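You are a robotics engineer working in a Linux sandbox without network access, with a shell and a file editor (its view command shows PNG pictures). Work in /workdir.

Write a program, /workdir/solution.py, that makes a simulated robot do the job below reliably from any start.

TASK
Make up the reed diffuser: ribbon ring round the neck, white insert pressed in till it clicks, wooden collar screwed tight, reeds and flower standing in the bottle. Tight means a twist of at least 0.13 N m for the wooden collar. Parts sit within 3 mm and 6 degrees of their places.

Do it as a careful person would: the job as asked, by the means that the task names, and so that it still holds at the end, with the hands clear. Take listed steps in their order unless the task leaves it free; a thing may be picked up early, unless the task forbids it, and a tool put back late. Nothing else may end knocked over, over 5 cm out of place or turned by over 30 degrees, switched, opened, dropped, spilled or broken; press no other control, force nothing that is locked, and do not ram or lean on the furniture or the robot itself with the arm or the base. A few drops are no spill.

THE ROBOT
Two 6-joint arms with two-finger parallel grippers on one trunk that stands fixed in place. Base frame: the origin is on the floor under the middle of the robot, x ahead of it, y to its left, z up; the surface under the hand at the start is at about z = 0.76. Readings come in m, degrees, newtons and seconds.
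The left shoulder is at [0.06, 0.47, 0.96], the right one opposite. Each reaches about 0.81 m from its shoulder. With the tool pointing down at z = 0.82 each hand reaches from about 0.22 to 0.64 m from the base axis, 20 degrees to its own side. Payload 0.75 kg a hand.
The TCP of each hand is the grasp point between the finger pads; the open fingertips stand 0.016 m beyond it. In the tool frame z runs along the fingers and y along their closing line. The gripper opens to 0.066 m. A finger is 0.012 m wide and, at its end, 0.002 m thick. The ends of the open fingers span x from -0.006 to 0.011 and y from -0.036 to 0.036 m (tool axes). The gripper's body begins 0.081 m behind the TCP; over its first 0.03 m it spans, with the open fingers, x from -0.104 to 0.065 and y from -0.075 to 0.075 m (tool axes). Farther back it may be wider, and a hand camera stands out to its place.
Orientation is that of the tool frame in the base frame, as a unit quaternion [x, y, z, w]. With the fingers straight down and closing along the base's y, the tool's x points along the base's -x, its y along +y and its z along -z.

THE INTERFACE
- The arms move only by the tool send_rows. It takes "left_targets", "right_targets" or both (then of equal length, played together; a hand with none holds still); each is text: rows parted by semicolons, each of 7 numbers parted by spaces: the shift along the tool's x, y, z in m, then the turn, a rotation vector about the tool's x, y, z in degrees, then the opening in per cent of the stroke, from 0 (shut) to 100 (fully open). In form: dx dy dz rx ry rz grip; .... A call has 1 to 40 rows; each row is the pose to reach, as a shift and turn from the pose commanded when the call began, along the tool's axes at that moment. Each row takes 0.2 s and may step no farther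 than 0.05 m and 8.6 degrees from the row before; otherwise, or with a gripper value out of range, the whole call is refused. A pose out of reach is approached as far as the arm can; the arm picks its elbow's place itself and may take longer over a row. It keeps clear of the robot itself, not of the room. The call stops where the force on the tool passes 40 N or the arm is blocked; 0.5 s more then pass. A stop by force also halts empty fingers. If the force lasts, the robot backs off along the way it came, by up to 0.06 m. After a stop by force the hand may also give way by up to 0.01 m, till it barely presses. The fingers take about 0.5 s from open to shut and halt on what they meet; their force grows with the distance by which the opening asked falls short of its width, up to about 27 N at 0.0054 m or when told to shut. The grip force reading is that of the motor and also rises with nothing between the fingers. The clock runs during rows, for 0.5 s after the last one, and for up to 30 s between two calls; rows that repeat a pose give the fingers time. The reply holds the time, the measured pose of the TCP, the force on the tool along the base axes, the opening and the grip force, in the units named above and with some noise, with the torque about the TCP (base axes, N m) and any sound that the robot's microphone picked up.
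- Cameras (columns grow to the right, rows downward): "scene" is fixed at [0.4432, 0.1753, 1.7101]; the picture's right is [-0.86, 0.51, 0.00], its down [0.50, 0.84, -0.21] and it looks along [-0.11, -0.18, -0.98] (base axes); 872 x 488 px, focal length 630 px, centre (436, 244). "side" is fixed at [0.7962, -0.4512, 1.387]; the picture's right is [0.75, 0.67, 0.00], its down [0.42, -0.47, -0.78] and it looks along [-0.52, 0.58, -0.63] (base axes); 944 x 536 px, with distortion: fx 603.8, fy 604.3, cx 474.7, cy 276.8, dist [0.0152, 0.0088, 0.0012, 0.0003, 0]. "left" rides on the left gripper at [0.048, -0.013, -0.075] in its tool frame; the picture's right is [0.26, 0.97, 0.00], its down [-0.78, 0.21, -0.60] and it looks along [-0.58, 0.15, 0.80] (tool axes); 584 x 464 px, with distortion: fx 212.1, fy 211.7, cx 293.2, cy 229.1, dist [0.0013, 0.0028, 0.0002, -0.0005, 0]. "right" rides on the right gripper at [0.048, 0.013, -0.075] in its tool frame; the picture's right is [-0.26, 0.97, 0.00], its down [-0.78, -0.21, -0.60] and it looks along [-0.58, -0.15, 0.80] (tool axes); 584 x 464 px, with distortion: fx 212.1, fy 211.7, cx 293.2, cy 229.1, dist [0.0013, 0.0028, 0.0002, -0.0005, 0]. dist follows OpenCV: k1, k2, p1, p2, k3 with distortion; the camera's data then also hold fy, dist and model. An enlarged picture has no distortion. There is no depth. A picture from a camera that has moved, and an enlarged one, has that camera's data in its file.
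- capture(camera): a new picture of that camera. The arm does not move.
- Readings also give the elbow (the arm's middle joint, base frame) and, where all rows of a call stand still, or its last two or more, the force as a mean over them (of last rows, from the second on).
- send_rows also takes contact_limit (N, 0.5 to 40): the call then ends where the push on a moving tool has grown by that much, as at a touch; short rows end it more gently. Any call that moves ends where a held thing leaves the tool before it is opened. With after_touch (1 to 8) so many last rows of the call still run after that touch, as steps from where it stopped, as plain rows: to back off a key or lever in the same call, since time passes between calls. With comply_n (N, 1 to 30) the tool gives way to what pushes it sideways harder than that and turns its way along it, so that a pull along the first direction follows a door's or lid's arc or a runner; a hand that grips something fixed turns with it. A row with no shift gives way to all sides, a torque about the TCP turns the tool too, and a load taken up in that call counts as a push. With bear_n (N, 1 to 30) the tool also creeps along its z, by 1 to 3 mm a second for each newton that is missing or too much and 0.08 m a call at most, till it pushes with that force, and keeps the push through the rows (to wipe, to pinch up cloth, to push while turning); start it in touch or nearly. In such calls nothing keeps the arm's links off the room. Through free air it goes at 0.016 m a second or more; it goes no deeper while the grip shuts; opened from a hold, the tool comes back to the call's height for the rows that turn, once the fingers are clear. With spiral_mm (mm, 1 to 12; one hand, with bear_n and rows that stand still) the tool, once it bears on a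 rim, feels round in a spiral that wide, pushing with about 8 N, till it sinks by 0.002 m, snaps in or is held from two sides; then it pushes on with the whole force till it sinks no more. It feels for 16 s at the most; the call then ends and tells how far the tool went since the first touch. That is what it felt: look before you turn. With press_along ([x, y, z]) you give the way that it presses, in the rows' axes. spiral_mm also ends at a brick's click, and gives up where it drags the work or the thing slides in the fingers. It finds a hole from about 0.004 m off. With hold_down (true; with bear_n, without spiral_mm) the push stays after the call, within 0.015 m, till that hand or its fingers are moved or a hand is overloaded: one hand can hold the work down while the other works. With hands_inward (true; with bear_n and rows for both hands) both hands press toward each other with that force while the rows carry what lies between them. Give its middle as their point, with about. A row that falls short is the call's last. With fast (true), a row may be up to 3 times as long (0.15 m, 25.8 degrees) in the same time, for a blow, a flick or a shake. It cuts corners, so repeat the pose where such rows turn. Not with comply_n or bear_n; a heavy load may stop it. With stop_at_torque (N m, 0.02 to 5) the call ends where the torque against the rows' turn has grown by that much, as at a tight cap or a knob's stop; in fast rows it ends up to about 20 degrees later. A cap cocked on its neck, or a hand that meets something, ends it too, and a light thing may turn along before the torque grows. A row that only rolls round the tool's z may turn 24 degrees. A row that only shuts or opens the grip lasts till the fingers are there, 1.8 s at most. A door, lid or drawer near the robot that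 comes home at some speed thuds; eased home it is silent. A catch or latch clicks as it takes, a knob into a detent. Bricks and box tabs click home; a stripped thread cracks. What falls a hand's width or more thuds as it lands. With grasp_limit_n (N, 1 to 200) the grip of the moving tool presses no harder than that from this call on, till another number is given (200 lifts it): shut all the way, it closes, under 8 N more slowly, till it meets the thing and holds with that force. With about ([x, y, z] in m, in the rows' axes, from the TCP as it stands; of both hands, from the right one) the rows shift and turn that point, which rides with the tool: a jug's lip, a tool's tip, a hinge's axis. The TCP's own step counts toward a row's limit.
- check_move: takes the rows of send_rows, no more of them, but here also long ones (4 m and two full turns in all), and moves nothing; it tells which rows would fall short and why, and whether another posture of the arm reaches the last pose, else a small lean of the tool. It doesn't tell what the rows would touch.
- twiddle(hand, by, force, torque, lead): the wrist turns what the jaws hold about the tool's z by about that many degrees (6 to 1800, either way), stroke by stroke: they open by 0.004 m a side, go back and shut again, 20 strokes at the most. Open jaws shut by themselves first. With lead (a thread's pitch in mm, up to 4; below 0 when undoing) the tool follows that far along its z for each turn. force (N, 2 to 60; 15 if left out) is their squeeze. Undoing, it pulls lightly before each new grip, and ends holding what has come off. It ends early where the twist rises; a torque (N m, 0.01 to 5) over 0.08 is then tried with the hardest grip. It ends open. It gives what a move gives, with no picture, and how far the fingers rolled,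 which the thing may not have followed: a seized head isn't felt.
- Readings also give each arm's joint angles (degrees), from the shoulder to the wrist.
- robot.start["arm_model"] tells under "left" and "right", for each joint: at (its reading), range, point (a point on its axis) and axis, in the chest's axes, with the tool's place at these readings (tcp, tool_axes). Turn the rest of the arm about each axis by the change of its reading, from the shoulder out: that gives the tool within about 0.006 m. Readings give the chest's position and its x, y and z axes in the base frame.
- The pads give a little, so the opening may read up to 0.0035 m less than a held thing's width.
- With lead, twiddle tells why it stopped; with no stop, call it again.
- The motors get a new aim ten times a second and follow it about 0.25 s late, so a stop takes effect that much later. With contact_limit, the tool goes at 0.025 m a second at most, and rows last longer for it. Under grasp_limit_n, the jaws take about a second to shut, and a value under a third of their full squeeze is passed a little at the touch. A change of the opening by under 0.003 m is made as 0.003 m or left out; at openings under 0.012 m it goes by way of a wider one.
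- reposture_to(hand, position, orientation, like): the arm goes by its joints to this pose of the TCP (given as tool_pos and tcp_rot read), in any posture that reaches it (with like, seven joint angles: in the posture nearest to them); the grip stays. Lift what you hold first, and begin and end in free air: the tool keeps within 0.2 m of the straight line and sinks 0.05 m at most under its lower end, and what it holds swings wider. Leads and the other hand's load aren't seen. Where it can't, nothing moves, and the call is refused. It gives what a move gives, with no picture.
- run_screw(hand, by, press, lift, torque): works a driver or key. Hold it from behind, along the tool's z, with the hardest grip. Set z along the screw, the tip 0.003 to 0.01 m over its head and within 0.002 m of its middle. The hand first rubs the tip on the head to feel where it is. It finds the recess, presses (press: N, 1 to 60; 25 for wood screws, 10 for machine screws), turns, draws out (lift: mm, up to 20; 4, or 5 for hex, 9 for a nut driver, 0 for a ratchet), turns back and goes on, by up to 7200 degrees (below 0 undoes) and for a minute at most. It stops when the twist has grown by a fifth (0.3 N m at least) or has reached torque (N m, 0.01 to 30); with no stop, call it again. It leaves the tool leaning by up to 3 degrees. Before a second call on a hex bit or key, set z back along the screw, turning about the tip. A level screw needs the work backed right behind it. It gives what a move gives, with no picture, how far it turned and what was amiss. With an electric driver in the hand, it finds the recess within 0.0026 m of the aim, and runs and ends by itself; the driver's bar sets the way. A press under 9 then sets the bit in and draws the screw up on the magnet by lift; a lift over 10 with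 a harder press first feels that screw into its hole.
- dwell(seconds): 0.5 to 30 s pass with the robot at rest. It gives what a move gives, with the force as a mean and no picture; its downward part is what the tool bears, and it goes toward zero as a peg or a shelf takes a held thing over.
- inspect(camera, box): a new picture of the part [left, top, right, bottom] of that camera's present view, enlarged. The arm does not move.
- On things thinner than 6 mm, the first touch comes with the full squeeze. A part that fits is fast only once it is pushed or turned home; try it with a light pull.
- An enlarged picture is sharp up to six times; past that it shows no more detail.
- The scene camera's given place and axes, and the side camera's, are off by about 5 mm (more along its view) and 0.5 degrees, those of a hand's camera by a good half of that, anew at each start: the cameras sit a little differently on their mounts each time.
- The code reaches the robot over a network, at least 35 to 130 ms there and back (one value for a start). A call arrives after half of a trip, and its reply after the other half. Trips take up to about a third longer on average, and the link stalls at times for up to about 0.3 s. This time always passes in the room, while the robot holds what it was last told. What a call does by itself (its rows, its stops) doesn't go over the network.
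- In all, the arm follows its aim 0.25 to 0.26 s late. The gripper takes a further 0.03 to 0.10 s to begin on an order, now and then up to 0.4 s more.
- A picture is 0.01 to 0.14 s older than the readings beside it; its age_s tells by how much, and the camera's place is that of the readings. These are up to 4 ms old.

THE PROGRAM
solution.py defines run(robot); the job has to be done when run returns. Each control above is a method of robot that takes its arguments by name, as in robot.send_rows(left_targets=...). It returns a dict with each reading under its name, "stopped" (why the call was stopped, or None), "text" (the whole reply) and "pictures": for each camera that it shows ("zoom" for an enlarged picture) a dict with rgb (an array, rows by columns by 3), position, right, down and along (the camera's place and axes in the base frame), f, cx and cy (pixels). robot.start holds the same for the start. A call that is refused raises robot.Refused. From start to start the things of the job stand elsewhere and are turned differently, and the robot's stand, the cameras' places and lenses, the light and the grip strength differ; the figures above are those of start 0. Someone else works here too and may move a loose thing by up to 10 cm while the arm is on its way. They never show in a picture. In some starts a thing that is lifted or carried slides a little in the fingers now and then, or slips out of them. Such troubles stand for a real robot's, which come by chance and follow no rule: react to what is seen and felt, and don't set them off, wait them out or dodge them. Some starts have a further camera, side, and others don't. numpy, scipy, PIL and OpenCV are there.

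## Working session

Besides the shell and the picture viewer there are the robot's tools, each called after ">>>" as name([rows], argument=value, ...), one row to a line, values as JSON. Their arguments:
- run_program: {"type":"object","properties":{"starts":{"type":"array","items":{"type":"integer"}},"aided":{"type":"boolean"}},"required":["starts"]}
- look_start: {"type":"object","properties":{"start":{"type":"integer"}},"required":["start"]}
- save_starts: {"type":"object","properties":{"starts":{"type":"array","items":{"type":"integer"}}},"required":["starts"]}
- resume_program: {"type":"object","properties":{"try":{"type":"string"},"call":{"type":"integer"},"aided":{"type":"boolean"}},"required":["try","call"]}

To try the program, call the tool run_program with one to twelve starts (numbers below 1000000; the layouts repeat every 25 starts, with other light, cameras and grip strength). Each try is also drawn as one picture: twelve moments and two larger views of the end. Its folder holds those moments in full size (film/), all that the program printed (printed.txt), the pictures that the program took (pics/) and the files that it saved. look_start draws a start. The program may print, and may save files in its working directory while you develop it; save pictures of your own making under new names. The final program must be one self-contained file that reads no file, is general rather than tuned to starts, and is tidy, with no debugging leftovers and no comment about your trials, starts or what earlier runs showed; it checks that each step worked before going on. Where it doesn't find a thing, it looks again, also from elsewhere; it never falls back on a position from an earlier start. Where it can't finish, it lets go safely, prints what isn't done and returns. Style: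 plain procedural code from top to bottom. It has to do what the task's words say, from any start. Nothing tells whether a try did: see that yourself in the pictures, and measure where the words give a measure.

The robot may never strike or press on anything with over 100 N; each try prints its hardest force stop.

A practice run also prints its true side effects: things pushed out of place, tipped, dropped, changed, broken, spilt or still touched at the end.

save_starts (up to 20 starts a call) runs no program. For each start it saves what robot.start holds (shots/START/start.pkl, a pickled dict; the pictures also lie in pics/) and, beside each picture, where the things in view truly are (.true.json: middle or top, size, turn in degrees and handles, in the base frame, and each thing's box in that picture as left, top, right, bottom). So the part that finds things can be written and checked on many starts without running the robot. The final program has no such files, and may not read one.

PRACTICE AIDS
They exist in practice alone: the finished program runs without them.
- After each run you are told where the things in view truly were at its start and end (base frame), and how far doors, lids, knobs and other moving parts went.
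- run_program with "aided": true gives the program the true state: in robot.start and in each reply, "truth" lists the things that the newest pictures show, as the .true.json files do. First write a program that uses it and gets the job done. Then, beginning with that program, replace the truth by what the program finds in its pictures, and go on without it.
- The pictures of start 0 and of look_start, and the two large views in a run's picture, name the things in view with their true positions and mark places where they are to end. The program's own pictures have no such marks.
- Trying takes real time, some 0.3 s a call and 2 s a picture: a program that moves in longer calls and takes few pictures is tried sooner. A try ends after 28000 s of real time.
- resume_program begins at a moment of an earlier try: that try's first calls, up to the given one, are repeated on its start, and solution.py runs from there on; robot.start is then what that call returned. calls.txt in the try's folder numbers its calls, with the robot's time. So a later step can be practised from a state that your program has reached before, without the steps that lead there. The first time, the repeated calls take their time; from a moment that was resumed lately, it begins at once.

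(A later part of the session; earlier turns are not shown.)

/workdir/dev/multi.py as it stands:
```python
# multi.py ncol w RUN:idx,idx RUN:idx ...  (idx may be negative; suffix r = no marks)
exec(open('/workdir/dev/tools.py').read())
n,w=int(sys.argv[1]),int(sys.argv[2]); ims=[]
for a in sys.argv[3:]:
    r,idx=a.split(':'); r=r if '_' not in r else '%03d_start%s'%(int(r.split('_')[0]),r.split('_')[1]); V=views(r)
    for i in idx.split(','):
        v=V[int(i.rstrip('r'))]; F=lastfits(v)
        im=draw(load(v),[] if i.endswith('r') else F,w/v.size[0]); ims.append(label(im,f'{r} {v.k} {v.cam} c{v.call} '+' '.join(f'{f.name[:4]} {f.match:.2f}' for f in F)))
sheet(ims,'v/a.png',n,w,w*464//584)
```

```bash
cd /workdir; cat src/p1_base.py src/p2_vision.py
```

```text
"""Make up the reed diffuser: ribbon ring, insert, collar, reeds and flower.

The scene camera maps the table, the hand cameras calibrate the arms and measure every
grasp and every fit, and each step is checked in pictures before the next one begins.
Lengths are in metres, angles in degrees, all in the base frame unless a name says otherwise.
"""
from types import SimpleNamespace as Record

import cv2
import numpy as np
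from scipy.ndimage import gaussian_filter1d
from scipy.optimize import least_squares
from scipy.spatial.transform import Rotation

X, Y, Z = np.eye(3)
TABLE = 0.76

# Round parts as stacks of cylinders (radius, bottom, top), and the radii of their holes.
SHOULDER, MOUTH = 0.092, 0.118
STACK = {
    "ring": [(0.020, 0.0, 0.009)],
    "insert": [(0.0096, 0.0, 0.0004), (0.01003, 0.0004, 0.0105), (0.0126, 0.0105, 0.0109),
               (0.01296, 0.0109, 0.0122), (0.0125, 0.0122, 0.0127)],
    "collar": [(0.0195, 0.0, 0.024)],
    "bottle": [(0.0236, 0.001, 0.045), (0.024, 0.045, 0.089), (0.0215, 0.089, SHOULDER), (0.0128, SHOULDER, MOUTH)],
}
SEAT = {"ring": 0.0915, "insert": 0.1078, "collar": 0.104, "reeds": 0.0, "flower": 0.004}
HOLE = {"ring": 0.0144, "insert": 0.007, "collar": 0.009}
BOW = np.array([[x, y, 0.0045] for x in np.arange(-0.018, 0.019, 0.003) for y in (-0.023, -0.025)])
BLOCK = np.array([0.110, 0.090, 0.034])
REED_HOLES = [np.array([x, y, 0.0]) for x in (-0.038, 0.038) for y in (-0.026, 0.026)]
REED, STEM, HEAD, STICK_RADIUS = 0.190, 0.200, 0.036, 0.002


# ---------------------------------------------------------------- geometry

def norm(v):
    return np.linalg.norm(v, axis=-1)


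def unit(v):
    return v / np.maximum(norm(v), 1e-12)[..., None]


def angle_between(a, b):
    return np.degrees(np.arccos(np.clip(np.sum(unit(a) * unit(b), axis=-1), -1, 1)))


def turn(axis, degrees):
    """Rotation matrices about the x, y or z axis (0, 1, 2), one for each angle."""
    a = np.radians(degrees)
    i, j = (axis + 1) % 3, (axis + 2) % 3
    m = np.zeros(np.shape(a) + (3, 3))
    m[..., axis, axis] = 1
    m[..., i, i] = m[..., j, j] = np.cos(a)
    m[..., j, i] = np.sin(a)
    m[..., i, j] = -m[..., j, i]
    return m


def spin(vector):
    """Rotation matrix of a rotation vector in radians."""
    return Rotation.from_rotvec(vector).as_matrix()


def swing(a, b):
    """The smallest rotation that takes direction a to direction b."""
    return spin(unit(np.cross(a, b)) * np.radians(angle_between(a, b)))


def heading(v):
    return np.degrees(np.arctan2(v[..., 1], v[..., 0]))


def circle(radius, z, count=72):
    a = np.linspace(0, 2 * np.pi, count, endpoint=False)
    return np.stack([radius * np.cos(a), radius * np.sin(a), np.full(count, z)], axis=1)


def line(a, b, count):
    return a + np.linspace(0, 1, count)[:, None] * (b - a)


# ---------------------------------------------------------------- pictures

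# Colour channels, on pictures scaled so that the cloth is (1, 1, 1).
LIGHT, GREEN, PINK, YELLOW = np.array([[1 / 3, 1 / 3, 1 / 3], [0, 1, 0], [1, -2, 1], [0.5, 0.5, -1]])


def make_view(picture, eye, axes, white=None):
    """A distortion-free picture, balanced on the cloth, with the camera's place and axes."""
    rgb = picture["rgb"].astype(np.float32)
    focal = np.array([picture["f"], picture.get("fy", picture["f"])])
    centre = np.array([picture["cx"], picture["cy"]]) - 0.5
    if "dist" in picture:
        matrix = np.array([[focal[0], 0, centre[0]], [0, focal[1], centre[1]], [0, 0, 1]])
        rgb = cv2.undistort(rgb, matrix, np.asarray(picture["dist"], float))
    if white is None:
        pixels = rgb[::3, ::3].reshape(-1, 3)
        blue = pixels[:, 2]
        white = np.median(pixels[blue >= 0.7 * np.percentile(blue, 95)], axis=0)
    return Record(image=rgb / white.astype(np.float32), white=white, eye=eye, axes=axes,
                  focal=focal, centre=centre, size=np.array(rgb.shape[1::-1]))


def project(view, points):
    local = (points - view.eye) @ view.axes
    return local[..., :2] / np.maximum(local[..., 2:], 1e-4) * view.focal + view.centre


def ray(view, pixels):
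    flat = (pixels - view.centre) / view.focal
    return unit(np.concatenate([flat, np.ones_like(flat[..., :1])], axis=-1) @ view.axes.T)


def in_view(view, pixels, border=2):
    return np.all((pixels >= border) & (pixels <= view.size - 1 - border), axis=-1)


def behind(eye, points, screens):
    """Whether beads lie between the eye and each point."""
    sight, centres = points - eye, screens[:, :3] - eye
    depth = unit(sight) @ centres.T
    hit = (norm(centres) ** 2 - depth ** 2 < screens[:, 3] ** 2) & (depth > 0) & (depth < norm(sight)[:, None] + 0.002)
    return hit.any(axis=1)


def sample(image, pixels, outside=0.0):
    """Picture values at an array of pixels of any shape."""
    shape = pixels.shape[:-1]
    grid = np.clip(pixels, -1e4, 1e4).astype(np.float32).reshape(shape[0], -1, 2)
    values = cv2.remap(image, grid, None, cv2.INTER_LINEAR, borderValue=(outside,) * 3)
    return values.reshape(shape + image.shape[2:])


def ramp(value, low, high):
    return np.clip((value - low) / (high - low), 0, 1).astype(np.float32)


def colour_masks(image):
    """How much each pixel looks like each material, from 0 to 1."""
    log = np.log(np.maximum(image, 0) + 0.03)
    red, yellow = log[..., 0] - log[..., 1], log[..., 1] - log[..., 2]
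    light = image.mean(axis=-1)
    lit = ramp(light, 0.10, 0.16)
    return Record(
        light=light,
        ribbon=ramp(red - yellow, 1.0, 1.5) * lit,
        liquid=ramp(red - yellow, 0.25, 0.4) * ramp(red - yellow, 1.5, 1.1) * ramp(yellow, 0.12, 0.04) * lit,
        pine=ramp(yellow, 0.10, 0.2) * ramp(light, 0.42, 0.55) * ramp(red - yellow, 0.1, 0.0),
        tan=ramp(yellow, 0.07, 0.16) * ramp(light, 0.42, 0.55) * ramp(red - yellow, 0.15, 0.05),
        cream=ramp(yellow, 0.02, 0.05) * ramp(yellow, 0.2, 0.14) * ramp(light, 0.6, 0.8),
        walnut=ramp(red + yellow, 0.15, 0.3) * ramp(yellow, -0.02, 0.06) * ramp(light, 0.62, 0.5),
        cloth=ramp(np.hypot(red, yellow), 0.2, 0.12) * ramp(light, 0.4, 0.55),
        white=ramp(np.hypot(red, yellow), 0.16, 0.1) * ramp(light, 0.6, 0.9),
        dark=ramp(light, 0.65, 0.4))


# ---------------------------------------------------------------- finding things roughly

GRID = 0.0015


def table_grid(low=(0.12, -0.48), high=(0.72, 0.48)):
    x, y = np.meshgrid(np.arange(low[0], high[0], GRID), np.arange(low[1], high[1], GRID), indexing="ij")
    return np.stack([x, y, np.zeros_like(x)], axis=-1)


def level_masks(view, grid, z):
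    """The colour masks of a view, laid out on the level plane at height z."""
    return colour_masks(sample(view.image, project(view, grid + z * Z), outside=0.0))


def kernel_points(reach):
    steps = np.arange(-round(reach / GRID), round(reach / GRID) + 1) * GRID
    return np.stack(np.meshgrid(steps, steps, indexing="ij"), axis=-1)


def mean_under(mask, kernel):
    kernel = kernel.astype(np.float32)
    return cv2.filter2D(mask, -1, kernel / kernel.sum(), borderType=cv2.BORDER_CONSTANT)


def band(mask, inner, outer):
    """Mean of a mask over the annulus round each place."""
    radius = norm(kernel_points(outer))
    return mean_under(mask, (radius >= inner) & (radius <= outer))


def peaks(score, least, count):
    """Indices of the best separate maxima of a score map."""
    score, found = score.copy(), []
    while len(found) < count and score.max() > least:
        i, j = np.unravel_index(np.argmax(score), score.shape)
        found.append((i, j))
        score[max(i - 12, 0):i + 13, max(j - 12, 0):j + 13] = -1
    return found


def spot(view, name, grid, base=TABLE):
    """Likely poses of a thing that stands on the plane at height base, best first."""
    yaw = np.zeros(grid.shape[:2])
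    if name == "ring":
        m = level_masks(view, grid, base + 0.005).ribbon
        score = band(m, 0.015, 0.0195) - band(m, 0, 0.008) - band(m, 0.028, 0.034)
    elif name == "insert":
        m = level_masks(view, grid, base + 0.013)
        rim = band(m.white, 0.008, 0.012)
        hole = band(m.light, 0, 0.005) / np.maximum(band(m.light, 0.008, 0.012), 0.1)
        score = rim ** 2 * ramp(hole, 0.9, 0.45) * (1 - band(m.dark, 0.017, 0.024))
    elif name == "collar":
        m = level_masks(view, grid, base + 0.024)
        score = band(m.pine, 0.011, 0.018) * band(m.dark, 0, 0.007) - band(m.pine, 0.032, 0.038)
    elif name == "bottle":
        masks = [level_masks(view, grid, base + z).liquid for z in (0.02, 0.04, 0.06)]
        score = np.mean([band(m, 0, 0.018) - band(m, 0.034, 0.044) for m in masks], axis=0)
    else:
        m = level_masks(view, grid, base + 0.8 * BLOCK[2])
        yaws, scores = np.arange(0, 180, 7.5), []
        for a in yaws:
            beyond = np.max(np.abs(kernel_points(0.095) @ turn(2, a)[:2, :2]) - BLOCK[:2] / 2, axis=-1)
            scores.append(mean_under(m.walnut, beyond < 0) * mean_under(m.cloth, (beyond > 0.004) & (beyond < 0.016)))
        score, yaw = np.max(scores, axis=0), yaws[np.argmax(scores, axis=0)]
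    return [Record(name=name, place=grid[k] + base * Z, axes=turn(2, yaw[k]), score=float(score[k]))
            for k in peaks(score, 0.2, 3)]


# ---------------------------------------------------------------- fitting outlines

def crosses(eye, points, cylinders, reach):
    """Whether the sight lines to the points, up to reach times as far, pass through a cylinder."""
    d = points - eye
    a, b = np.maximum(np.sum(d[:, :2] ** 2, axis=1), 1e-12), d[:, :2] @ eye[:2]
    dz = np.where(np.abs(d[:, 2]) < 1e-9, 1e-9, d[:, 2])
    hit = np.zeros(len(points), bool)
    for radius, bottom, top in cylinders:
        root = b * b - a * (eye[:2] @ eye[:2] - (radius - 3e-5) ** 2)
        half = np.sqrt(np.maximum(root, 0))
        t0, t1 = (bottom + 3e-5 - eye[2]) / dz, (top - 3e-5 - eye[2]) / dz
        enter = np.maximum((-b - half) / a, np.minimum(t0, t1))
        leave = np.minimum(np.minimum((half - b) / a, np.maximum(t0, t1)), reach)
        hit |= (root > 0) & (enter < leave) & (leave > 0)
    return hit


def contour(points, tangents, inward, channel, least, full, either=False):
    """Edge points that are higher in a colour channel on their inward side (or on either), by least to full."""
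    rows = np.ones((len(points), 1))
    return np.hstack([points, rows * tangents, rows * inward, rows * channel, rows * least, rows * full, rows * either])


def round_edge(points, sign, *colour):
    out = unit(points * [1, 1, 0])
    return contour(points, np.cross(Z, out), -sign * out, *colour)


def silhouette(eye, cylinders, *colour):
    """The outline of a stack of cylinders against what lies behind it."""
    parts = []
    for radius, bottom, top in cylinders:
        for z in (bottom, top):
            rim = circle(radius, z, 96)
            rim = rim[~crosses(eye, rim, cylinders, np.inf)]
            parts.append(round_edge(rim, 1, *colour))
        if norm(eye[:2]) > radius * 1.02:
            spread = np.degrees(np.arccos(radius / norm(eye[:2])))
            for side in (-1, 1):
                out = turn(2, heading(eye) + side * spread)[:, 0]
                count = max(int((top - bottom) / 0.002), 3)
                edge = line(radius * out + bottom * Z, radius * out + top * Z, count)[1:-1]
                parts.append(contour(edge[~crosses(eye, edge, cylinders, np.inf)], Z, -out, *colour))
    return np.vstack(parts)


def near_side(eye, rim, least=0.0):
    return rim[unit(rim[:, :2]) @ unit(eye[:2]) > least]


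def through(eye, rim, z, radius):
    """The points of a rim whose sight lines pass inside the circle of that radius at height z."""
    t = (z - eye[2]) / (rim[:, 2:] - eye[2])
    return rim[norm((eye + t * (rim - eye))[:, :2]) < radius]


def outline(name, eye):
    """The edges of a thing that show from an eye, both in the thing's own frame."""
    if name == "block":
        return block_outline(eye)
    stack, top = STACK[name], STACK[name][-1][2]
    if name == "bottle":
        edges = silhouette(eye, stack, -GREEN, 0.025, 0.10)
        return edges[(edges[:, 2] < SHOULDER + 1e-4) | (edges[:, 2] > MOUTH - 1e-4)]
    hole = HOLE[name]
    if name == "ring":
        upper, lower = circle(hole, top - 0.001), circle(hole, 0.001)
        inner = np.vstack([through(eye, upper, 0.001, hole), through(eye, lower, top - 0.001, hole)])
        return np.vstack([silhouette(eye, stack, PINK, 0.08, 0.14), round_edge(inner, -1, PINK, 0.08, 0.14)])
    if name == "collar":
        mouth = circle(hole, top - 0.0015)
        mouth = through(eye, mouth, top, hole + 0.0015)
        return np.vstack([silhouette(eye, stack, YELLOW, 0.04, 0.2), round_edge(mouth, -1, LIGHT, 0.1, 0.6, True)])
    mouth = near_side(eye, through(eye, circle(hole, top - 0.001), top, hole + 0.001), -0.2)
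    return np.vstack([round_edge(circle(0.0128, top, 96), 1, LIGHT, 0.03, 0.6), round_edge(mouth, -1, LIGHT, 0.1, 0.8)])


def shaded_outline(name, eye):
    """The edges of the white insert in the shade of a hand, where it may be lighter or darker than what is behind."""
    colour, hole = (GREEN, 0.04, 0.25, True), HOLE[name]
    upper, lower = circle(hole, 0.0117, 96), circle(hole, 0.0, 96)
    inner = np.vstack([through(eye, upper, 0.0, hole), through(eye, lower, 0.0117, hole)])
    return np.vstack([silhouette(eye, STACK[name], *colour), round_edge(inner, -1, *colour)])


def rim_outline(name, eye):
    """The bottle's body and the whole rim of its mouth, which shows from close by."""
    body = outline(name, eye)
    return np.vstack([body[body[:, 2] < SHOULDER + 1e-4], round_edge(circle(0.0128, MOUTH, 120), 1, GREEN, 0.03, 0.15, True)])


def block_outline(eye):
    half, middle, parts = BLOCK / 2, BLOCK[2] / 2 * Z, []
    for k in range(3):
        i, j = (k + 1) % 3, (k + 2) % 3
        for si in (-1, 1):
            for sj in (-1, 1):
                offset = si * half[i] * np.eye(3)[i] + sj * half[j] * np.eye(3)[j]
                facing = (eye - middle - offset)[[i, j]] * [si, sj] > 0
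                if facing[0] != facing[1]:
                    extent = 0.92 * half[k] * np.eye(3)[k]
                    edge = line(middle + offset - extent, middle + offset + extent, int(BLOCK[k] / 0.003))
                    parts.append(contour(edge, np.eye(3)[k], -unit(offset), -LIGHT, 0.12, 1.0))
    return np.vstack(parts)


def find_edges(view, points, tangents, inward, colours, reach, coarse):
    """Look across each contour point for its edge: normals, offsets in pixels, and which were found."""
    pixels = project(view, points)
    tangent = unit(project(view, points + 1e-4 * tangents) - pixels)
    normal = tangent[:, ::-1] * [1, -1]
    normal *= np.sign(np.sum(normal * (project(view, points + 1e-4 * inward) - pixels), axis=1))[:, None]
    steps = np.arange(-reach - 4, reach + 4.01, 0.5)
    strip = pixels[:, None, None] + steps[:, None, None] * normal[:, None, None] \
        + np.array([-1.0, 0, 1])[:, None] * tangent[:, None, None]
    rgb = sample(view.image, strip).mean(axis=2)
    value = np.einsum("nsc,nc->ns", rgb, colours[:, :3])
    least, full, either = colours[:, 3], colours[:, 4:5], colours[:, 5:] > 0
    if coarse:
        value = np.where(either, value, np.minimum(value, value.min(axis=1, keepdims=True) + 1.5 * full))
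    slope = gaussian_filter1d(value, 1.8, axis=1, order=1) * 6
    slope = np.where(either, np.abs(slope), slope)
    crest = (slope >= np.roll(slope, 1, axis=1)) & (slope >= np.roll(slope, -1, axis=1)) & (np.abs(steps) <= reach)
    merit = crest * np.minimum(slope, full) * np.exp(-0.5 * (steps / reach) ** 2)
    best, rows = np.clip(np.argmax(merit, axis=1), 7, len(steps) - 8), np.arange(len(points))
    a, b, c = slope[rows, best - 1], slope[rows, best], slope[rows, best + 1]
    offset = steps[best] + 0.25 * np.clip((c - a) / np.maximum(2 * b - a - c, 1e-9), -1, 1)
    light = rgb.mean(axis=2)
    black = (light < 0.33) & (np.ptp(rgb, axis=2) < 0.08)
    brighter = colours[:, :3].sum(axis=1)
    hidden = np.where(brighter < -0.5, light[rows, best - 7] < 0.45,
                      black[rows, best - 7] & (brighter < 0.5) | black[rows, best + 7] & (colours[:, 0] > 0))
    usable = in_view(view, pixels, 5) & ~hidden
    return normal, offset, usable & crest[rows, best] & (b > 0.6 * least), usable


def fit(view, thing, reach=0.004, slack=(0.02, 0.02, 0.02), lean=5.0, edges_of=None, hidden=None):
    """Refine a thing's pose until its outline lies on the picture's edges.

    The pose may move by about slack and lean. The result tells which share of the visible
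    outline was matched, and how sharply the picture fixes the pose.
    """
    place, axes = thing.place.copy(), thing.axes.copy()
    prior = np.diag(1 / np.r_[slack, np.radians([lean, lean, 10.0 if thing.name == "block" else 0.01])] ** 2)
    result = Record(**{**vars(thing), "match": 0.0, "count": 0})
    for share in (1, 1, 0.6, 0.35, 0.2, 0, 0):
        edges = (edges_of or outline)(thing.name, (view.eye - place) @ axes)
        points = place + edges[:, :3] @ axes.T
        if hidden is not None:
            keep = ~hidden(points)
            edges, points = edges[keep], points[keep]
        if len(points) < 12:
            return result
        scale = view.focal[0] / np.median(norm(points - view.eye))
        width = max(round(share * reach * scale), 2)
        normal, offset, found, usable = find_edges(
            view, points, edges[:, 3:6] @ axes.T, edges[:, 6:9] @ axes.T, edges[:, 9:], width, share > 0.3)
        if found.sum() < 12:
            return result
        pixels = project(view, points)
        moves = [np.broadcast_to(e, points.shape) for e in np.eye(3)] + [np.cross(e, points - place) for e in axes.T]
        jacobian = np.stack([np.sum((project(view, points + 1e-5 * m) - pixels) * normal, axis=1) for m in moves], 1) / 1e-5
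        gone = np.r_[place - thing.place, Rotation.from_matrix(thing.axes.T @ axes).as_rotvec()]
        step = np.zeros(6)
        for spread in np.array([1, 0.6, 0.4, 0.25, 0.25]) * max(width, 2.5):
            weight = found / (1 + ((offset - jacobian @ step) / spread) ** 2) ** 2 / max(1.5, width / 2) ** 2
            sharp = jacobian.T @ (weight[:, None] * jacobian)
            step = np.linalg.solve(sharp + prior, jacobian.T @ (weight * offset) - prior @ gone)
        place, axes = place + step[:3], axes @ spin(step[3:])
    good = found & (np.abs(offset - jacobian @ step) < max(1.0, 0.00025 * scale))
    vars(result).update(place=place, axes=axes, match=good.sum() / max(usable.sum(), 0.5 * len(points)),
                        count=int(good.sum()), sharp=sharp)
    result.debug = (pixels, pixels + offset[:, None] * normal, good, usable, edges)  #DBG
    return result
```

```bash
cd /workdir; cat src/p6_parts.py
```

```text
# ---------------------------------------------------------------- taking and setting down the round parts

# How each part is held: its width, the grip force, the height on it where the pads' middle line
# crosses its axis, and the height of the fingers' lowest corner.
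GRASP = {"ring": Record(width=0.040, force=12, height=0.007, floor=0.002),
         "insert": Record(width=0.026, force=200, height=0.012, floor=0.0072),
         "collar": Record(width=0.039, force=200, height=0.016, floor=0.006),
         "bottle": Record(width=0.026, force=200, height=0.111, floor=0.103)}
BEARINGS = np.arange(0, 360, 15.0)
# The tool's leans and rolls for taking a part, from the best to the worst.
LEANS = [(0, 0), (10, 0), (10, 180), (20, 0), (20, 180), (30, 180), (40, 180), (50, 180), (30, 0), (40, 0), (50, 0)]


def grip_point(name, lean):
    """The point of the tool that goes to a part's axis."""
    grasp, lean = GRASP[name], np.radians(lean)
    return (FINGERTIP - (grasp.height - grasp.floor - 0.006 * np.sin(lean)) / np.cos(lean)) * Z


def bottle_parts(cell):
    return ("bottle", *cell.fitted)


def merits(cell, arm, point, place, axes, hand, but=(), spare=0.03):
    """For each way to turn the tool: the posture that has its point at place, and from 0 to 1 how well it suits."""
    joints = joints_for(arm, place - axes @ point, axes)
    merit = np.minimum(range_left(joints) / 6, range_left(joints + 10 * RAISE) / 2)
    avoid = obstacles(cell, arm, but, other=False)
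    for rise in (0, 3, 6, 9):
        able = merit > 0
        gap = clearance(arm, joints[able] + rise * RAISE, hand, avoid, spare)
        merit[able] = np.minimum(merit[able], (gap - 0.002) / 0.016)
    return joints, np.minimum(merit, 1)


def awkwardness(joints):
    """How much a posture counts against a plan: a twisted wrist does, and so does a stretched arm, which is unsteady."""
    return 0.0015 * np.abs(joints[..., 3]) + 0.0005 * np.abs(joints[..., 5]) + 0.01 * np.maximum(50 - joints[..., 2], 0)


def best_pose(cell, arm, point, place, axes, hand, but=(), allowed=True, cost=0.0):
    """The best of the ways to turn the tool, or after trouble one of the good ones. Its score is below 0 if none will do."""
    joints, merit = merits(cell, arm, point, place, axes, hand, but)
    score = np.where((merit > 0) & allowed, 1 + merit - awkwardness(joints) - cost, -9)
    best = np.argmax(score + cell.variety * cell.random.random(len(score)))
    return Record(arm=arm, point=point, axes=axes[best], joints=joints[best], score=score[best])


def best_plan(plans):
    return max((plan for plan in plans if plan and plan.score > 0), key=lambda plan: plan.score, default=None)


def waist_bearings(arm, place):
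    """Bearings of the tool at which its fingers close about the way that the waist moves them, and what each one's offset costs."""
    offsets = np.r_[-24:25:6, 156:205:6]
    return heading(place - arm.shoulder) + offsets, 0.01 * np.minimum(np.abs(offsets), np.abs(offsets - 180))


def plan_carry(cell, thing, goal):
    """The best hand, lean and opening to take a part and to hold it over a goal; None if no hand can do both.

    Work at the bottle's neck takes an almost upright tool, whose camera sees both the part and the bottle.
    """
    name, grasp, plans, to_neck = thing.name, GRASP[thing.name], [], goal[2] > TABLE + 0.05
    but = (name,) + bottle_parts(cell) * bool(to_neck)
    for room, near_bow, cost in ((0.022, 0.33, 0), (0.012, 0.5, 0.35)):
        opening = min(grasp.width + room, STROKE)
        for rank, (lean, roll) in enumerate(LEANS[:(2 if name == "insert" else 4) if to_neck else None]):
            if any(plan.score > 1.6 - cost for plan in plans):
                break
            axes, point, hand = tool_axes(BEARINGS, lean, roll), grip_point(name, lean), hand_beads(opening)
            beside_bow = np.abs(axes[:, :, 1] @ thing.axes[:, 1]) < near_bow if name == "ring" else True
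            for arm in cell.arms:
                plan = best_pose(cell, arm, point, thing.place + grasp.height * Z, axes, hand,
                                 bottle_parts(cell) if name == "bottle" else (name,), beside_bow)
                if plan.score > 0:
                    there = tool_axes(waist_bearings(arm, goal)[0][2:7], lean, roll) if name == "insert" and to_neck else axes
                    plan.score = min(plan.score, best_pose(cell, arm, point, goal + grasp.height * Z, there, hand, but).score)
                    plan.score, plan.opening = plan.score - 0.04 * rank - cost, opening
                    plans.append(plan)
    return best_plan(plans)


def go_over(cell, arm, joints, height):
    """Bring a hand to stand some height over a posture, with the other arm out of the way."""
    park(cell, other_arm(cell, arm))
    travel(cell, arm, raised(arm, joints, height))


def look_at_part(cell, arm, name, within):
    """Measure a part on the table with a hand's camera, and check that it is within a distance of its mapped place."""
    thing = cell.things[name]
    top = STACK[name][-1][2] * Z
    for spare, radius in ((0.04, 0.012), (0.5, 0.12)):
        view = look(cell, arm, thing.place + [0 * top, top], spare)
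        found = locate(cell, view, name, thing.place, radius)
        if found:
            set_thing(cell, on_table(view, found))
            dbg("   seen", name, np.round((cell.things[name].place - thing.place)[:2] * 1000, 1), round(found.match, 2))  #DBG
            if norm(cell.things[name].place - thing.place) < within:
                return found
            break
    raise RuntimeError(f"the {name} isn't where it was")


def holding(arm):
    if arm.load.name in BARE:
        return 0.0003 < arm.opening < 0.006
    return -0.006 < arm.opening - GRASP[arm.load.name].width < 0.004


def close_on(cell, name, plan, force):
    """Come down on a part that the hand is lined up with, and grasp it."""
    arm, grasp, thing = plan.arm, GRASP[name], cell.things[name]
    if lower(cell, arm, plan.point, along(thing, grasp.height)[2], 0.0012) > 0.004:
        raise RuntimeError(f"the hand doesn't get down to the {name}")
    dbg("   at grasp", (point_now(arm, plan.point) - along(thing, grasp.height)) * 1000)  #DBG
    set_grip(cell, arm, 0, force)
    hold(arm, cell.things.pop(name))
    arm.load.place[1] -= along(arm.load, grasp.height)[1]
    dbg("   opening", arm.opening)  #DBG
    if not holding(arm):
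        raise RuntimeError(f"the hand missed the {name}")


def take(cell, name, plan):
    """Grasp a part that stands on the table, and lift it."""
    arm, grasp = plan.arm, GRASP[name]
    dbg("take", name, arm.side, np.round(plan.joints), round(angle_between(plan.axes[:, 2], -Z)), round(plan.score, 2))  #DBG
    set_grip(cell, arm, plan.opening)
    go_over(cell, arm, plan.joints, 0.06)
    look_at_part(cell, arm, name, 0.01)
    line_up(cell, arm, plan.point, along(cell.things[name], grasp.height), plan.axes, 0.003)
    lower(cell, arm, plan.point, TABLE + grasp.height + 0.03, 0.004)
    look_at_part(cell, arm, name, 0.005)
    line_up(cell, arm, plan.point, along(cell.things[name], grasp.height), plan.axes, 0.0012)
    close_on(cell, name, plan, grasp.force)
    lift(cell, arm, 0.025 if name == "bottle" else 0.05)


def upright(arm, bearings=BEARINGS):
    """The ways to turn a tool so that its load stands upright."""
    return turn(2, bearings) @ turn(1, 180) @ swing(arm.load.axes[:, 2], -Z)


def release(cell, arm, width):
    set_grip(cell, arm, width)
    thing, arm.load = carried(arm), None
    set_thing(cell, thing)


def free_spots(cell, thing):
    """Places on bare cloth with room round them for a thing, nearest first."""
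    grid = table_grid((0.19, -0.31), (0.63, 0.31))
    own = norm(grid[..., :2] - thing.place[:2]) < (0.05 if thing.name in cell.things else 0)
    masks = level_masks(look(cell), grid, TABLE)
    edges = np.hypot(*np.gradient(cv2.GaussianBlur(masks.light, (0, 0), 1.3)))
    printed = (edges > max(0.017, 4 * np.median(edges))) & ~own
    bare = (band(np.maximum(masks.cloth, own), 0, 0.042) > 0.9) & (band(printed.astype(np.float32), 0, 0.028) < 0.02)
    spots = grid[::13, ::13][bare[::13, ::13]] + TABLE * Z
    others = thing_beads([other for key, other in cell.things.items() if key != thing.name])
    spots = spots[(norm(spots[:, None, :2] - others[:, :2]) - others[:, 3]).min(axis=1) > 0.045]
    return spots[np.argsort(norm(spots - thing.place))]


def plan_set_down(cell, arm, place, allowed=True):
    hand = hand_beads(min(GRASP[arm.load.name].width + 0.022, STROKE))
    return best_pose(cell, arm, arm.load.place, place, upright(arm), hand, allowed=allowed)


def set_down(cell, arm, place, onward=None):
    """Stand the part in a hand on the table; the ring if possible with its bow clear of the fingers that take it onward."""
    name, plan = arm.load.name, plan_set_down(cell, arm, place)
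    if onward and name == "ring":
        turned = plan_set_down(cell, arm, place, np.abs(upright(arm) @ arm.load.axes[:, 1] @ onward.axes[:, 1]) < 0.2)
        plan = turned if turned.score > 1.1 else plan
    if plan.score < 0:
        raise RuntimeError(f"the hand can't put the {name} down")
    travel(cell, arm, raised(arm, plan.joints, 0.03), margin=0.015, pace=0.5 if name == "bottle" else 1.0)
    line_up(cell, arm, arm.load.place, place, plan.axes, 0.004, skew=1.0)
    lower(cell, arm, arm.load.place, TABLE - 0.002)
    release(cell, arm, GRASP[name].width + 0.022)
    set_thing(cell, Record(name=name, place=place, axes=turn(2, heading(cell.things[name].axes[:, 0]))))
    lift(cell, arm, 0.05)
    look_at_part(cell, arm, name, 0.015)


def put_aside(cell, arm):
    """Stand the part in a hand on a free place of the table."""
    for place in free_spots(cell, carried(arm)):
        if plan_set_down(cell, arm, place).score > 1.5:
            return set_down(cell, arm, place)


def relay(cell, name, goal, score):
    """Move a part to a place from which it is easier to carry to a goal, if there is one."""
    for arm in cell.arms:
        park(cell, arm)
    thing = cell.things[name]
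    spots = free_spots(cell, thing)
    shoulders = [min((arm.shoulder for arm in cell.arms), key=lambda shoulder: norm(shoulder - end)) for end in (thing.place, goal)]
    for place in spots[np.argsort(np.maximum(norm(spots - shoulders[0]), norm(spots - shoulders[1])))][:40]:
        onward = plan_carry(cell, Record(name=name, place=place, axes=thing.axes), goal)
        first = onward and onward.score > 1.5 and plan_carry(cell, thing, place)
        if first and first.score > score + 0.1:
            take(cell, name, first)
            measure_load(cell, first.arm)
            return set_down(cell, first.arm, place, onward)


def holder_of(cell, name):
    return next((arm for arm in cell.arms if arm.load and arm.load.name == name), None)


def settle_fit(cell, view, found):
    """Fit a part whose lean is known only roughly."""
    for reach, lean in ((0.004, 8.0), (0.001, 4.0)):
        found = refit(cell, view, found, reach=reach, slack=(0.004,) * 3, lean=lean,
                      edges_of=shaded_outline if found.name == "insert" else outline)
    return found


def fit_swung(cell, view, thing, pivot, axis):
    """Fit a part that may have swung about an axis through a pivot."""
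    best = None
    for degrees in (0, 12, -12, 24, -24, 36, -36):
        swung = spin(np.radians(degrees) * axis)
        found = settle_fit(cell, view, Record(name=thing.name, place=pivot + swung @ (thing.place - pivot), axes=swung @ thing.axes))
        if best is None or found.match > best.match + 0.03:
            best = found
        if best.match > 0.8:
            break
    dbg("   swung", thing.name, round(best.match, 2), np.round((best.place - thing.place) * 1000, 1), np.round(best.axes[:2, 2] * 57.3, 1))  #DBG
    dbg_compare(best)  #DBG
    return best


def fit_load(cell, arm):
    thing, grasp = carried(arm), GRASP[arm.load.name]
    pinch = along(thing, grasp.height)
    return fit_swung(cell, look(cell, arm, pinch, 0.012 + 0.5 * grasp.width), thing, pinch, tool_pose(arm)[1][:, 1])


def measure_load(cell, arm):
    """See how a hand holds its part, which may have slid or swung between the fingers."""
    found = fit_load(cell, arm)
    if not holding(arm) or not found.good:
        raise RuntimeError(f"the {found.name} has slipped in the fingers")
    hold(arm, found)


def measure_bottle(cell, arm):
    """Measure the bottle closely, from a hand that is over it. Gives the place of its mouth."""
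    bottle, screens, best = cell.things["bottle"], others_than(cell, "bottle"), None
    view = look(cell, arm, bottle.place + [0.06 * Z, (MOUTH + 0.01) * Z], 0.03)
    for shift in np.vstack([0 * Z, circle(0.0022, 0, 6)]):
        found = Record(name="bottle", place=bottle.place + shift, axes=bottle.axes)
        for reach, slack in ((0.002, (0.002, 0.002, 0.001)), (0.0007, (0.002,) * 3)):
            found = refit(cell, view, found, screens, reach=reach, slack=slack, lean=0.3, edges_of=rim_outline)
        if best is None or found.match > best.match:
            best = found
        if best.match > 0.75:
            break
    dbg("   bottle", round(best.match, 2))  #DBG
    dbg_compare(best)  #DBG
    if not best.good:
        raise RuntimeError("the bottle isn't where it was")
    set_thing(cell, on_table(view, best))
    return along(best, MOUTH)


def measure_on_neck(cell, arm, name):
    """The pose of a part that sits about upright on the bottle, as the hand over it sees it, and how far above its seat."""
    look_at_part(cell, arm, "bottle", 0.015)
    bottle = cell.things["bottle"]
    seat, best = along(bottle, SEAT[name]), None
    view = look(cell, arm, seat + STACK[name][-1][2] / 2 * Z, 0.035)
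    neck = [Record(name="neck", place=bottle.place, axes=np.eye(3))] * (name == "ring")
    for rise in (0, 0.005):
        found = Record(name=name, place=seat + rise * Z, axes=np.eye(3))
        for reach in (0.004, 0.001):
            found = refit(cell, view, found, neck, reach=reach, slack=(0.002,) * 3, lean=0.5 if name == "ring" else 3.0)
        if best is None or found.match > best.match + 0.05:
            best = found
    best.rise = (best.place - seat)[2]
    best.good = best.match > GOOD_MATCH[name] - 0.15 and norm((best.place - seat)[:2]) < 0.006
    dbg("   on neck", name, round(best.match, 2), np.round((best.place - seat) * 1000, 1), np.round(best.axes[:2, 2] * 57.3, 1))  #DBG
    return best


def sits_on_neck(cell, arm, name):
    """Whether a part sits level and low on the bottle. If it does, it counts as fitted."""
    cell.things.pop(name, None)
    found = measure_on_neck(cell, arm, name)
    dbg_true(name)  #DBG
    if found.good and found.rise < 0.008 and angle_between(found.axes[:, 2], Z) < 8:
        cell.fitted.append(name)
        set_thing(cell, cell.things["bottle"])
    return name in cell.fitted


def fit_cocked(cell, arm, name):
    """The pose of a part that hangs askew on the bottle's rim."""
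    mouth, fits = along(cell.things["bottle"], MOUTH), []
    view = look(cell, arm, mouth, 0.04)
    for axes in (turn(2, np.arange(0, 360, 45))[:, None] @ turn(1, [15, 35])).reshape(-1, 3, 3):
        fits.append(settle_fit(cell, view, Record(name=name, place=mouth - 0.004 * axes[:, 2], axes=axes)))
    found = max(fits, key=lambda found: found.match)
    dbg("   cocked", round(found.match, 2), np.round((found.place - mouth) * 1000, 1), np.round(found.axes[:2, 2] * 57.3, 1))  #DBG
    if found.match < GOOD_MATCH[name] + 0.05 or angle_between(found.axes[:, 2], Z) < 7:
        raise RuntimeError(f"the {name} isn't to be seen")
    return face_bow(view, found) if name == "ring" else found


def pull_off(cell, arm, name):
    """Take a part that hangs askew off the bottle, closing the fingers along the line on which it is level."""
    found, grasp = fit_cocked(cell, arm, name), GRASP[name]
    axes = np.vstack([tool_axes(np.arange(0, 360, 7.5), lean) for lean in (0, 10, 20)])
    over_rim = along(found, grasp.height)[2] - TABLE - MOUTH - 0.002
    point = (FINGERTIP - (np.clip(over_rim, 0.003, 0.007) if name == "insert" else 0.007)) * Z
    level = np.abs(axes[:, :, 1] @ unit(found.axes[:, 2] * [1, 1, 0])) < 0.2
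    plan = best_plan(best_pose(cell, each, point, along(found, grasp.height), axes, hand_beads(grasp.width + 0.02),
                               bottle_parts(cell), level) for each in cell.arms)
    if plan is None:
        raise RuntimeError(f"no hand gets at the {name} on the bottle")
    set_grip(cell, plan.arm, grasp.width + 0.02)
    go_over(cell, plan.arm, plan.joints, 0.045)
    for _ in range(2):
        found = fit_cocked(cell, plan.arm, name)
        line_up(cell, plan.arm, point, along(found, grasp.height), plan.axes, 0.0012)
    cell.things[name] = found
    close_on(cell, name, plan, 5)
    set_grip(cell, plan.arm, 0, 12)
    lift(cell, plan.arm, 0.05)


def plan_over_neck(cell, arm, axes, opening, cost=0.0):
    """The best of some ways to hold a part over the bottle. If none will do, the part is put down, to be taken anew."""
    name, mouth = arm.load.name, along(cell.things["bottle"], MOUTH)
    plan = best_pose(cell, arm, arm.load.place, mouth, axes, hand_beads(opening), bottle_parts(cell), angle_between(axes[..., 2], -Z) < 33, cost)
    if plan.score < 0:
        put_aside(cell, arm)
        raise RuntimeError(f"the hand can't hold the {name} over the bottle")
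    return plan


def enter_neck(cell, arm, offset):
    """Line a ring or collar up with the bottle's mouth and lower it a little over the rim.

    Gives the place of the mouth, and the direction of the part's side that has caught on the rim, if one has.
    """
    plan = plan_over_neck(cell, arm, upright(arm), STROKE)
    go_over(cell, arm, plan.joints, 0.055)
    look_at_part(cell, arm, "bottle", 0.015)
    for above, tolerance in ((0.025, 0.002), (0.007, 0.0012), (0.0025, 0.0012), (-0.0055, 0.0007)):
        if above > 0:
            mouth = measure_bottle(cell, arm)
        if above > 0.005:
            measure_load(cell, arm)
        axes = swing(plan.axes @ arm.load.axes[:, 2], Z) @ plan.axes
        line_up(cell, arm, arm.load.place, mouth + offset, axes, tolerance, skew=1.5 if above > 0.005 else 3)
        if above < 0:
            shift_aim(cell, arm, arm.load.place, mouth[2] + above + 0.001 - carried(arm).place[2])
        short = lower(cell, arm, arm.load.place, mouth[2] + above, 0.002 if above > 0 else 0.001)
    thought, found = carried(arm), fit_load(cell, arm)
    cocked = (thought.axes[:, 2] - found.axes[:, 2]) * [1, 1, 0]
    highest = thought.place[2] + 0.015 * norm(cocked) + max((found.place - thought.place)[2] - 0.0015, 0)
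    dbg("   entered", round(short * 1000, 1), np.round((thought.place - mouth) * 1000, 1), round((highest - mouth[2]) * 1000, 1))  #DBG
    return mouth, None if short < 0.0025 and highest < mouth[2] - 0.0025 else cocked


def slip_over_neck(cell, arm, height):
    """Lower the ring or the collar over the bottle's neck to a height, and let go."""
    # A lowered hand creeps toward its shoulder, so it aims a little beyond the neck.
    name, offset = arm.load.name, 0.0005 * unit((cell.things["bottle"].place - arm.shoulder) * [1, 1, 0])
    for _ in range(4):
        mouth, caught = enter_neck(cell, arm, offset)
        if caught is None:
            break
        offset = offset + 0.001 * unit(caught) * min(norm(caught) / 0.1, 1)
        lift(cell, arm, 0.05)
        measure_load(cell, arm)
    if caught is not None or lower(cell, arm, arm.load.place, mouth[2] - MOUTH + height) > 0.005:
        raise RuntimeError(f"the {name} doesn't go over the neck")
    release(cell, arm, GRASP[name].width + 0.02)
    lift(cell, arm, 0.06)
```

```bash
cd /workdir; cat src/p7_insert.py; grep -E " c(5[0-9]|6[0-9]|7[0-9]|8[0-9]|9[0-5]) " runs/067_start9/out.txt | cut -c8-190 | grep -v -E "feel|TRUE (insert|collar|bottle|flower|reeds)|survey|travel" | head -50
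```

```text
# ---------------------------------------------------------------- the insert

# The plug has 0.2 mm of play in the bore, less than the arm can aim. Tilted, its low edge goes in first and finds the wall.
TILT, PLUG = 16.0, 0.01003


def low_edge(arm, axes):
    """The point of the tool at the lowest edge of the tilted plug, and the level direction in which that edge lies."""
    up = axes @ arm.load.axes[:, 2]
    return arm.load.place + PLUG * unit(up * up[2] - Z) @ axes, unit(up * [1, 1, 0])


def plan_tilt(cell, arm):
    """How to hold the insert over the bottle, tilted along the fingers' closing line."""
    bearings, cost = waist_bearings(arm, cell.things["bottle"].place)
    level = upright(arm, bearings)
    tilts = spin(np.radians(TILT) * np.vstack([sign * unit(np.cross(Z, level[..., 1])) for sign in (1, -1)]))
    plan = plan_over_neck(cell, arm, tilts @ np.vstack([level, level]), 0.04, np.tile(cost, 2))
    plan.up = plan.axes @ arm.load.axes[:, 2]
    return plan


def aim_at_bore(cell, arm, plan):
    """Bring the plug's low edge just over the bore. Gives the place of the bottle's mouth."""
    look_at_part(cell, arm, "bottle", 0.015)
    for above, tolerance in ((0.026, 0.002), (0.006, 0.0012), (0.002, 0.0008)):
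        if above > 0.002:
            mouth = measure_bottle(cell, arm)
            measure_load(cell, arm)
        axes = swing(plan.axes @ arm.load.axes[:, 2], plan.up) @ plan.axes
        edge, low = low_edge(arm, axes)
        line_up(cell, arm, edge, mouth + 0.0058 * low, axes, tolerance, skew=1.5 if above > 0.002 else 3)
        lower(cell, arm, edge, mouth[2] + above, 0.002)
    return mouth


def tipped(bottle, shift):
    """The bottle, tipped over the edge of its foot so that its mouth has moved by shift."""
    rotation, pivot = spin(np.cross(Z, shift) / MOUTH), bottle.place + STACK["bottle"][0][0] * unit(shift)
    return Record(name="bottle", place=pivot + rotation @ (bottle.place - pivot), axes=rotation @ bottle.axes)


def follows(cell, arm, mouth, shift):
    """Whether the bottle's mouth has come along by a shift, rather than stayed."""
    bottle = Record(name="bottle", place=mouth - MOUTH * Z, axes=np.eye(3))
    view = look(cell, arm, mouth - [0.05 * Z, 0 * Z], 0.035)
    fits = [refit(cell, view, guess, others_than(cell, "bottle"), reach=0.0015, slack=(0.001,) * 3, lean=1.0, edges_of=rim_outline)
            for guess in (bottle, tipped(bottle, shift))]
    moved = (along(max(fits, key=lambda found: found.count), MOUTH) - mouth) @ unit(shift)
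    dbg("   follows", np.round([f.match for f in fits], 2), round(moved * 1000, 1), round(norm(shift) * 1000, 1))  #DBG
    return moved > max(norm(shift) - 0.0025, 0.002)


def hook_into_bore(cell, arm, mouth):
    """Dip the plug's low edge into the bore and draw it sideways. Gives whether that draws the bottle along."""
    edge, low = low_edge(arm, tool_pose(arm)[1])
    dbg_where(cell, arm, "aimed", edge, low, mouth)  #DBG
    for _ in range(3):
        sink(cell, arm, edge, mouth[2] - 0.0026)
        if point_now(arm, edge)[2] < mouth[2] - 0.0017:
            break
    dbg_where(cell, arm, "dip", edge, low, mouth)  #DBG
    if point_now(arm, edge)[2] > mouth[2] - 0.001:
        return False
    swivel(cell, arm, edge, mouth + 0.0165 * low)
    dbg_where(cell, arm, "swept", edge, low, mouth)  #DBG
    return follows(cell, arm, mouth, ((point_now(arm, edge) - mouth) @ low - PLUG) * low)


def right_in_bore(cell, arm, mouth):
    """Turn the hooked insert upright, which sinks it, and let the bottle back onto its foot. Gives whether it is well in."""
    edge, low = low_edge(arm, tool_pose(arm)[1])
    sink(cell, arm, edge, mouth[2] - 0.002)
    for out in (0.0165,) * 6 + (0.012,):
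        wrist_turn(cell, arm, edge, np.radians(2) * np.cross(low, Z), 0.5 * (mouth + out * low - point_now(arm, edge)))
    dbg_where(cell, arm, "turned", edge, low, mouth)  #DBG
    sink(cell, arm, edge, mouth[2] - 0.006)
    swivel(cell, arm, edge, mouth + 0.0105 * low, 0.003)
    dbg_where(cell, arm, "back", edge, low, mouth)  #DBG
    found = fit_load(cell, arm)
    return point_now(arm, edge)[2] < mouth[2] - 0.0042 and not (found.good and angle_between(found.axes[:, 2], Z) > 12)


def set_into_bore(cell, arm):
    """Work the insert into the bottle's bore, and let go."""
    for _ in range(6):
        plan = plan_tilt(cell, arm)
        go_over(cell, arm, plan.joints, 0.055)
        mouth = aim_at_bore(cell, arm, plan)
        if hook_into_bore(cell, arm, mouth) and right_in_bore(cell, arm, mouth):
            break
        lift(cell, arm, 0.045)
        measure_load(cell, arm)
    else:
        raise RuntimeError("the insert doesn't find the bore")
    release(cell, arm, arm.opening + 0.006)
    lift(cell, arm, 0.03)
    set_grip(cell, arm, 0.05)


def press_insert(cell):
    """Press the insert home with both fingertips on its rim, harder and harder, until it clicks."""
    tip, top = FINGERTIP * Z, along(cell.things["insert"], STACK["insert"][-1][2])
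    plan = best_plan(best_pose(cell, arm, tip, top, tool_axes(BEARINGS, 0), hand_beads(0.017), bottle_parts(cell)) for arm in cell.arms)
    if plan is None:
        raise RuntimeError("no hand can press on the insert")
    arm = plan.arm
    set_grip(cell, arm, 0.05)
    go_over(cell, arm, plan.joints, 0.045)
    for above, tolerance in ((0.025, 0.002), (0.004, 0.001)):
        found = measure_on_neck(cell, arm, "insert")
        if not found.good:
            raise RuntimeError("the insert doesn't show in the bottle")
        top = along(found, STACK["insert"][-1][2])
        line_up(cell, arm, tip, top, plan.axes, tolerance)
        lower(cell, arm, tip, top[2] + above, 0.003)
    set_grip(cell, arm, 0.017)
    home, start = top[2] - max(found.rise, 0), arm.aim
    goal = landing(arm, exact_joints(arm), tip, home - 0.005)
    for _ in range(30):
        reply = send(cell, arm, list(line(arm.aim, arm.aim + 0.7 * (goal - exact_joints(arm)), 3)[1:]))
        if cell.clicked or reply["stopped"] or abs(arm.force[2]) > 34 or point_now(arm, tip)[2] < home - 0.0045:
            break
    dbg("   pressed", cell.clicked, arm.force, np.round((point_now(arm, tip) - top) * 1000, 1), np.round(arm.aim - start, 1))  #DBG
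    send(cell, arm, list(line(arm.aim, start + RAISE, 9)[1:]))
    lift(cell, arm, 0.04)
    if not cell.clicked:
        raise RuntimeError("the insert hasn't clicked")
c50 MARK s1
c50 STEP making room round the bottle
c50 place 0.5
c50 MARK s2
c50 STEP the ring
c51 take ring left [ 66.  40.  86.   2.  55. -25.] 0 0.98
c54    seen ring [-0.7  1.8] 0.92
c54    line_up [ 2.2 -2.7 -0. ] [-0.5 -0.1  0.2]
c55    line_up [-2.7  3.  -0. ] [0.5 0.8 0.4]
c56    line_up [ 0.4  1.4 -0. ] [ 0.7  0.  -0.2]
c60    seen ring [ 0.1 -0.1] 0.91
c60    line_up [ 2.3 -2.1 -0. ] [-0.  -0.3 -0.2]
c61    line_up [-1.5  1.9 -0. ] [0.9 0.6 0.2]
c62    line_up [-0.9 -0.4 -0. ] [0.1 0.3 0.4]
c67    at grasp [-4.4191 -1.0712 -2.0554]
c68    opening 0.0
c68 TROUBLE the hand missed the ring
c69    TRUE ring [0.227  0.0084 0.7595] yaw 82.0 tilt 0
c69 MARK t1
c80 take ring right [  65.   54.   60.   14.   79. -133.] 20 1.55
c83    seen ring [-0.6 -0.1] 0.87
c83    line_up [ 0.2  1.3 -0. ] [ 0.3  0.1 -0.2]
c86    seen ring [ 0.4 -0. ] 0.87
c86    line_up [ 0.2  0.9 -0. ] [ 0.3  0.  -0.2]
c91    at grasp [ 0.193  -1.234  -0.1181]
c92    opening 0.0386
c94    swung ring 0.4 [ 0.1 -0.4 -1.2] [-8.1 -8. ]
c94 TROUBLE the ring has slipped in the fingers
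c95    TRUE ring [0.234  0.0203 0.8065] yaw 84.0 tilt 5
c95 MARK t2
```

```bash
cd /workdir; grep -E " c(5[0-9]|6[0-9]|7[0-9]|8[0-9]|9[0-9]|10[0-9]|11[0-9]) " runs/067_start9/out.txt | cut -c8-190 | grep -E "ring|borne" | head -40; python dev/at.py 4 390 67_9:53,59,69,85,93,94,95; cat dev/at.py | head -40
```

```text
c50 STEP the ring
c51 take ring left [ 66.  40.  86.   2.  55. -25.] 0 0.98
c54    seen ring [-0.7  1.8] 0.92
c60    seen ring [ 0.1 -0.1] 0.91
c68 TROUBLE the hand missed the ring
c69    TRUE ring [0.227  0.0084 0.7595] yaw 82.0 tilt 0
c76    survey ring [0.2277 0.0093 0.76  ] 
c80 take ring right [  65.   54.   60.   14.   79. -133.] 20 1.55
c83    seen ring [-0.6 -0.1] 0.87
c86    seen ring [ 0.4 -0. ] 0.87
c94    swung ring 0.4 [ 0.1 -0.4 -1.2] [-8.1 -8. ]
c94 TROUBLE the ring has slipped in the fingers
c95    TRUE ring [0.234  0.0203 0.8065] yaw 84.0 tilt 5
c115    seen ring [-0.2 -0.9] 0.87
c115 take ring right [  24.   26.  117.   24.   47. -128.] 20 1.78
c118    seen ring [-0.1  0.2] 0.87
# at.py ncol w RUN:call,call ... -> v/a.png (views by call number)
import sys,subprocess,pickle
out=[]
for a in sys.argv[3:]:
    r,cs=a.split(':'); n='%03d_start%s'%(int(r.split('_')[0]),r.split('_')[1]); V=pickle.load(open(f'/workdir/runs/{n}/views.pkl','rb'))
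    out.append(r+':'+','.join(str(min(range(len(V)),key=lambda i:abs(V[i]['call']-int(c.rstrip('r')))))+'r'*c.endswith('r') for c in cs.split(',')))
subprocess.run(['python','/workdir/dev/multi.py']+sys.argv[1:3]+out)
```

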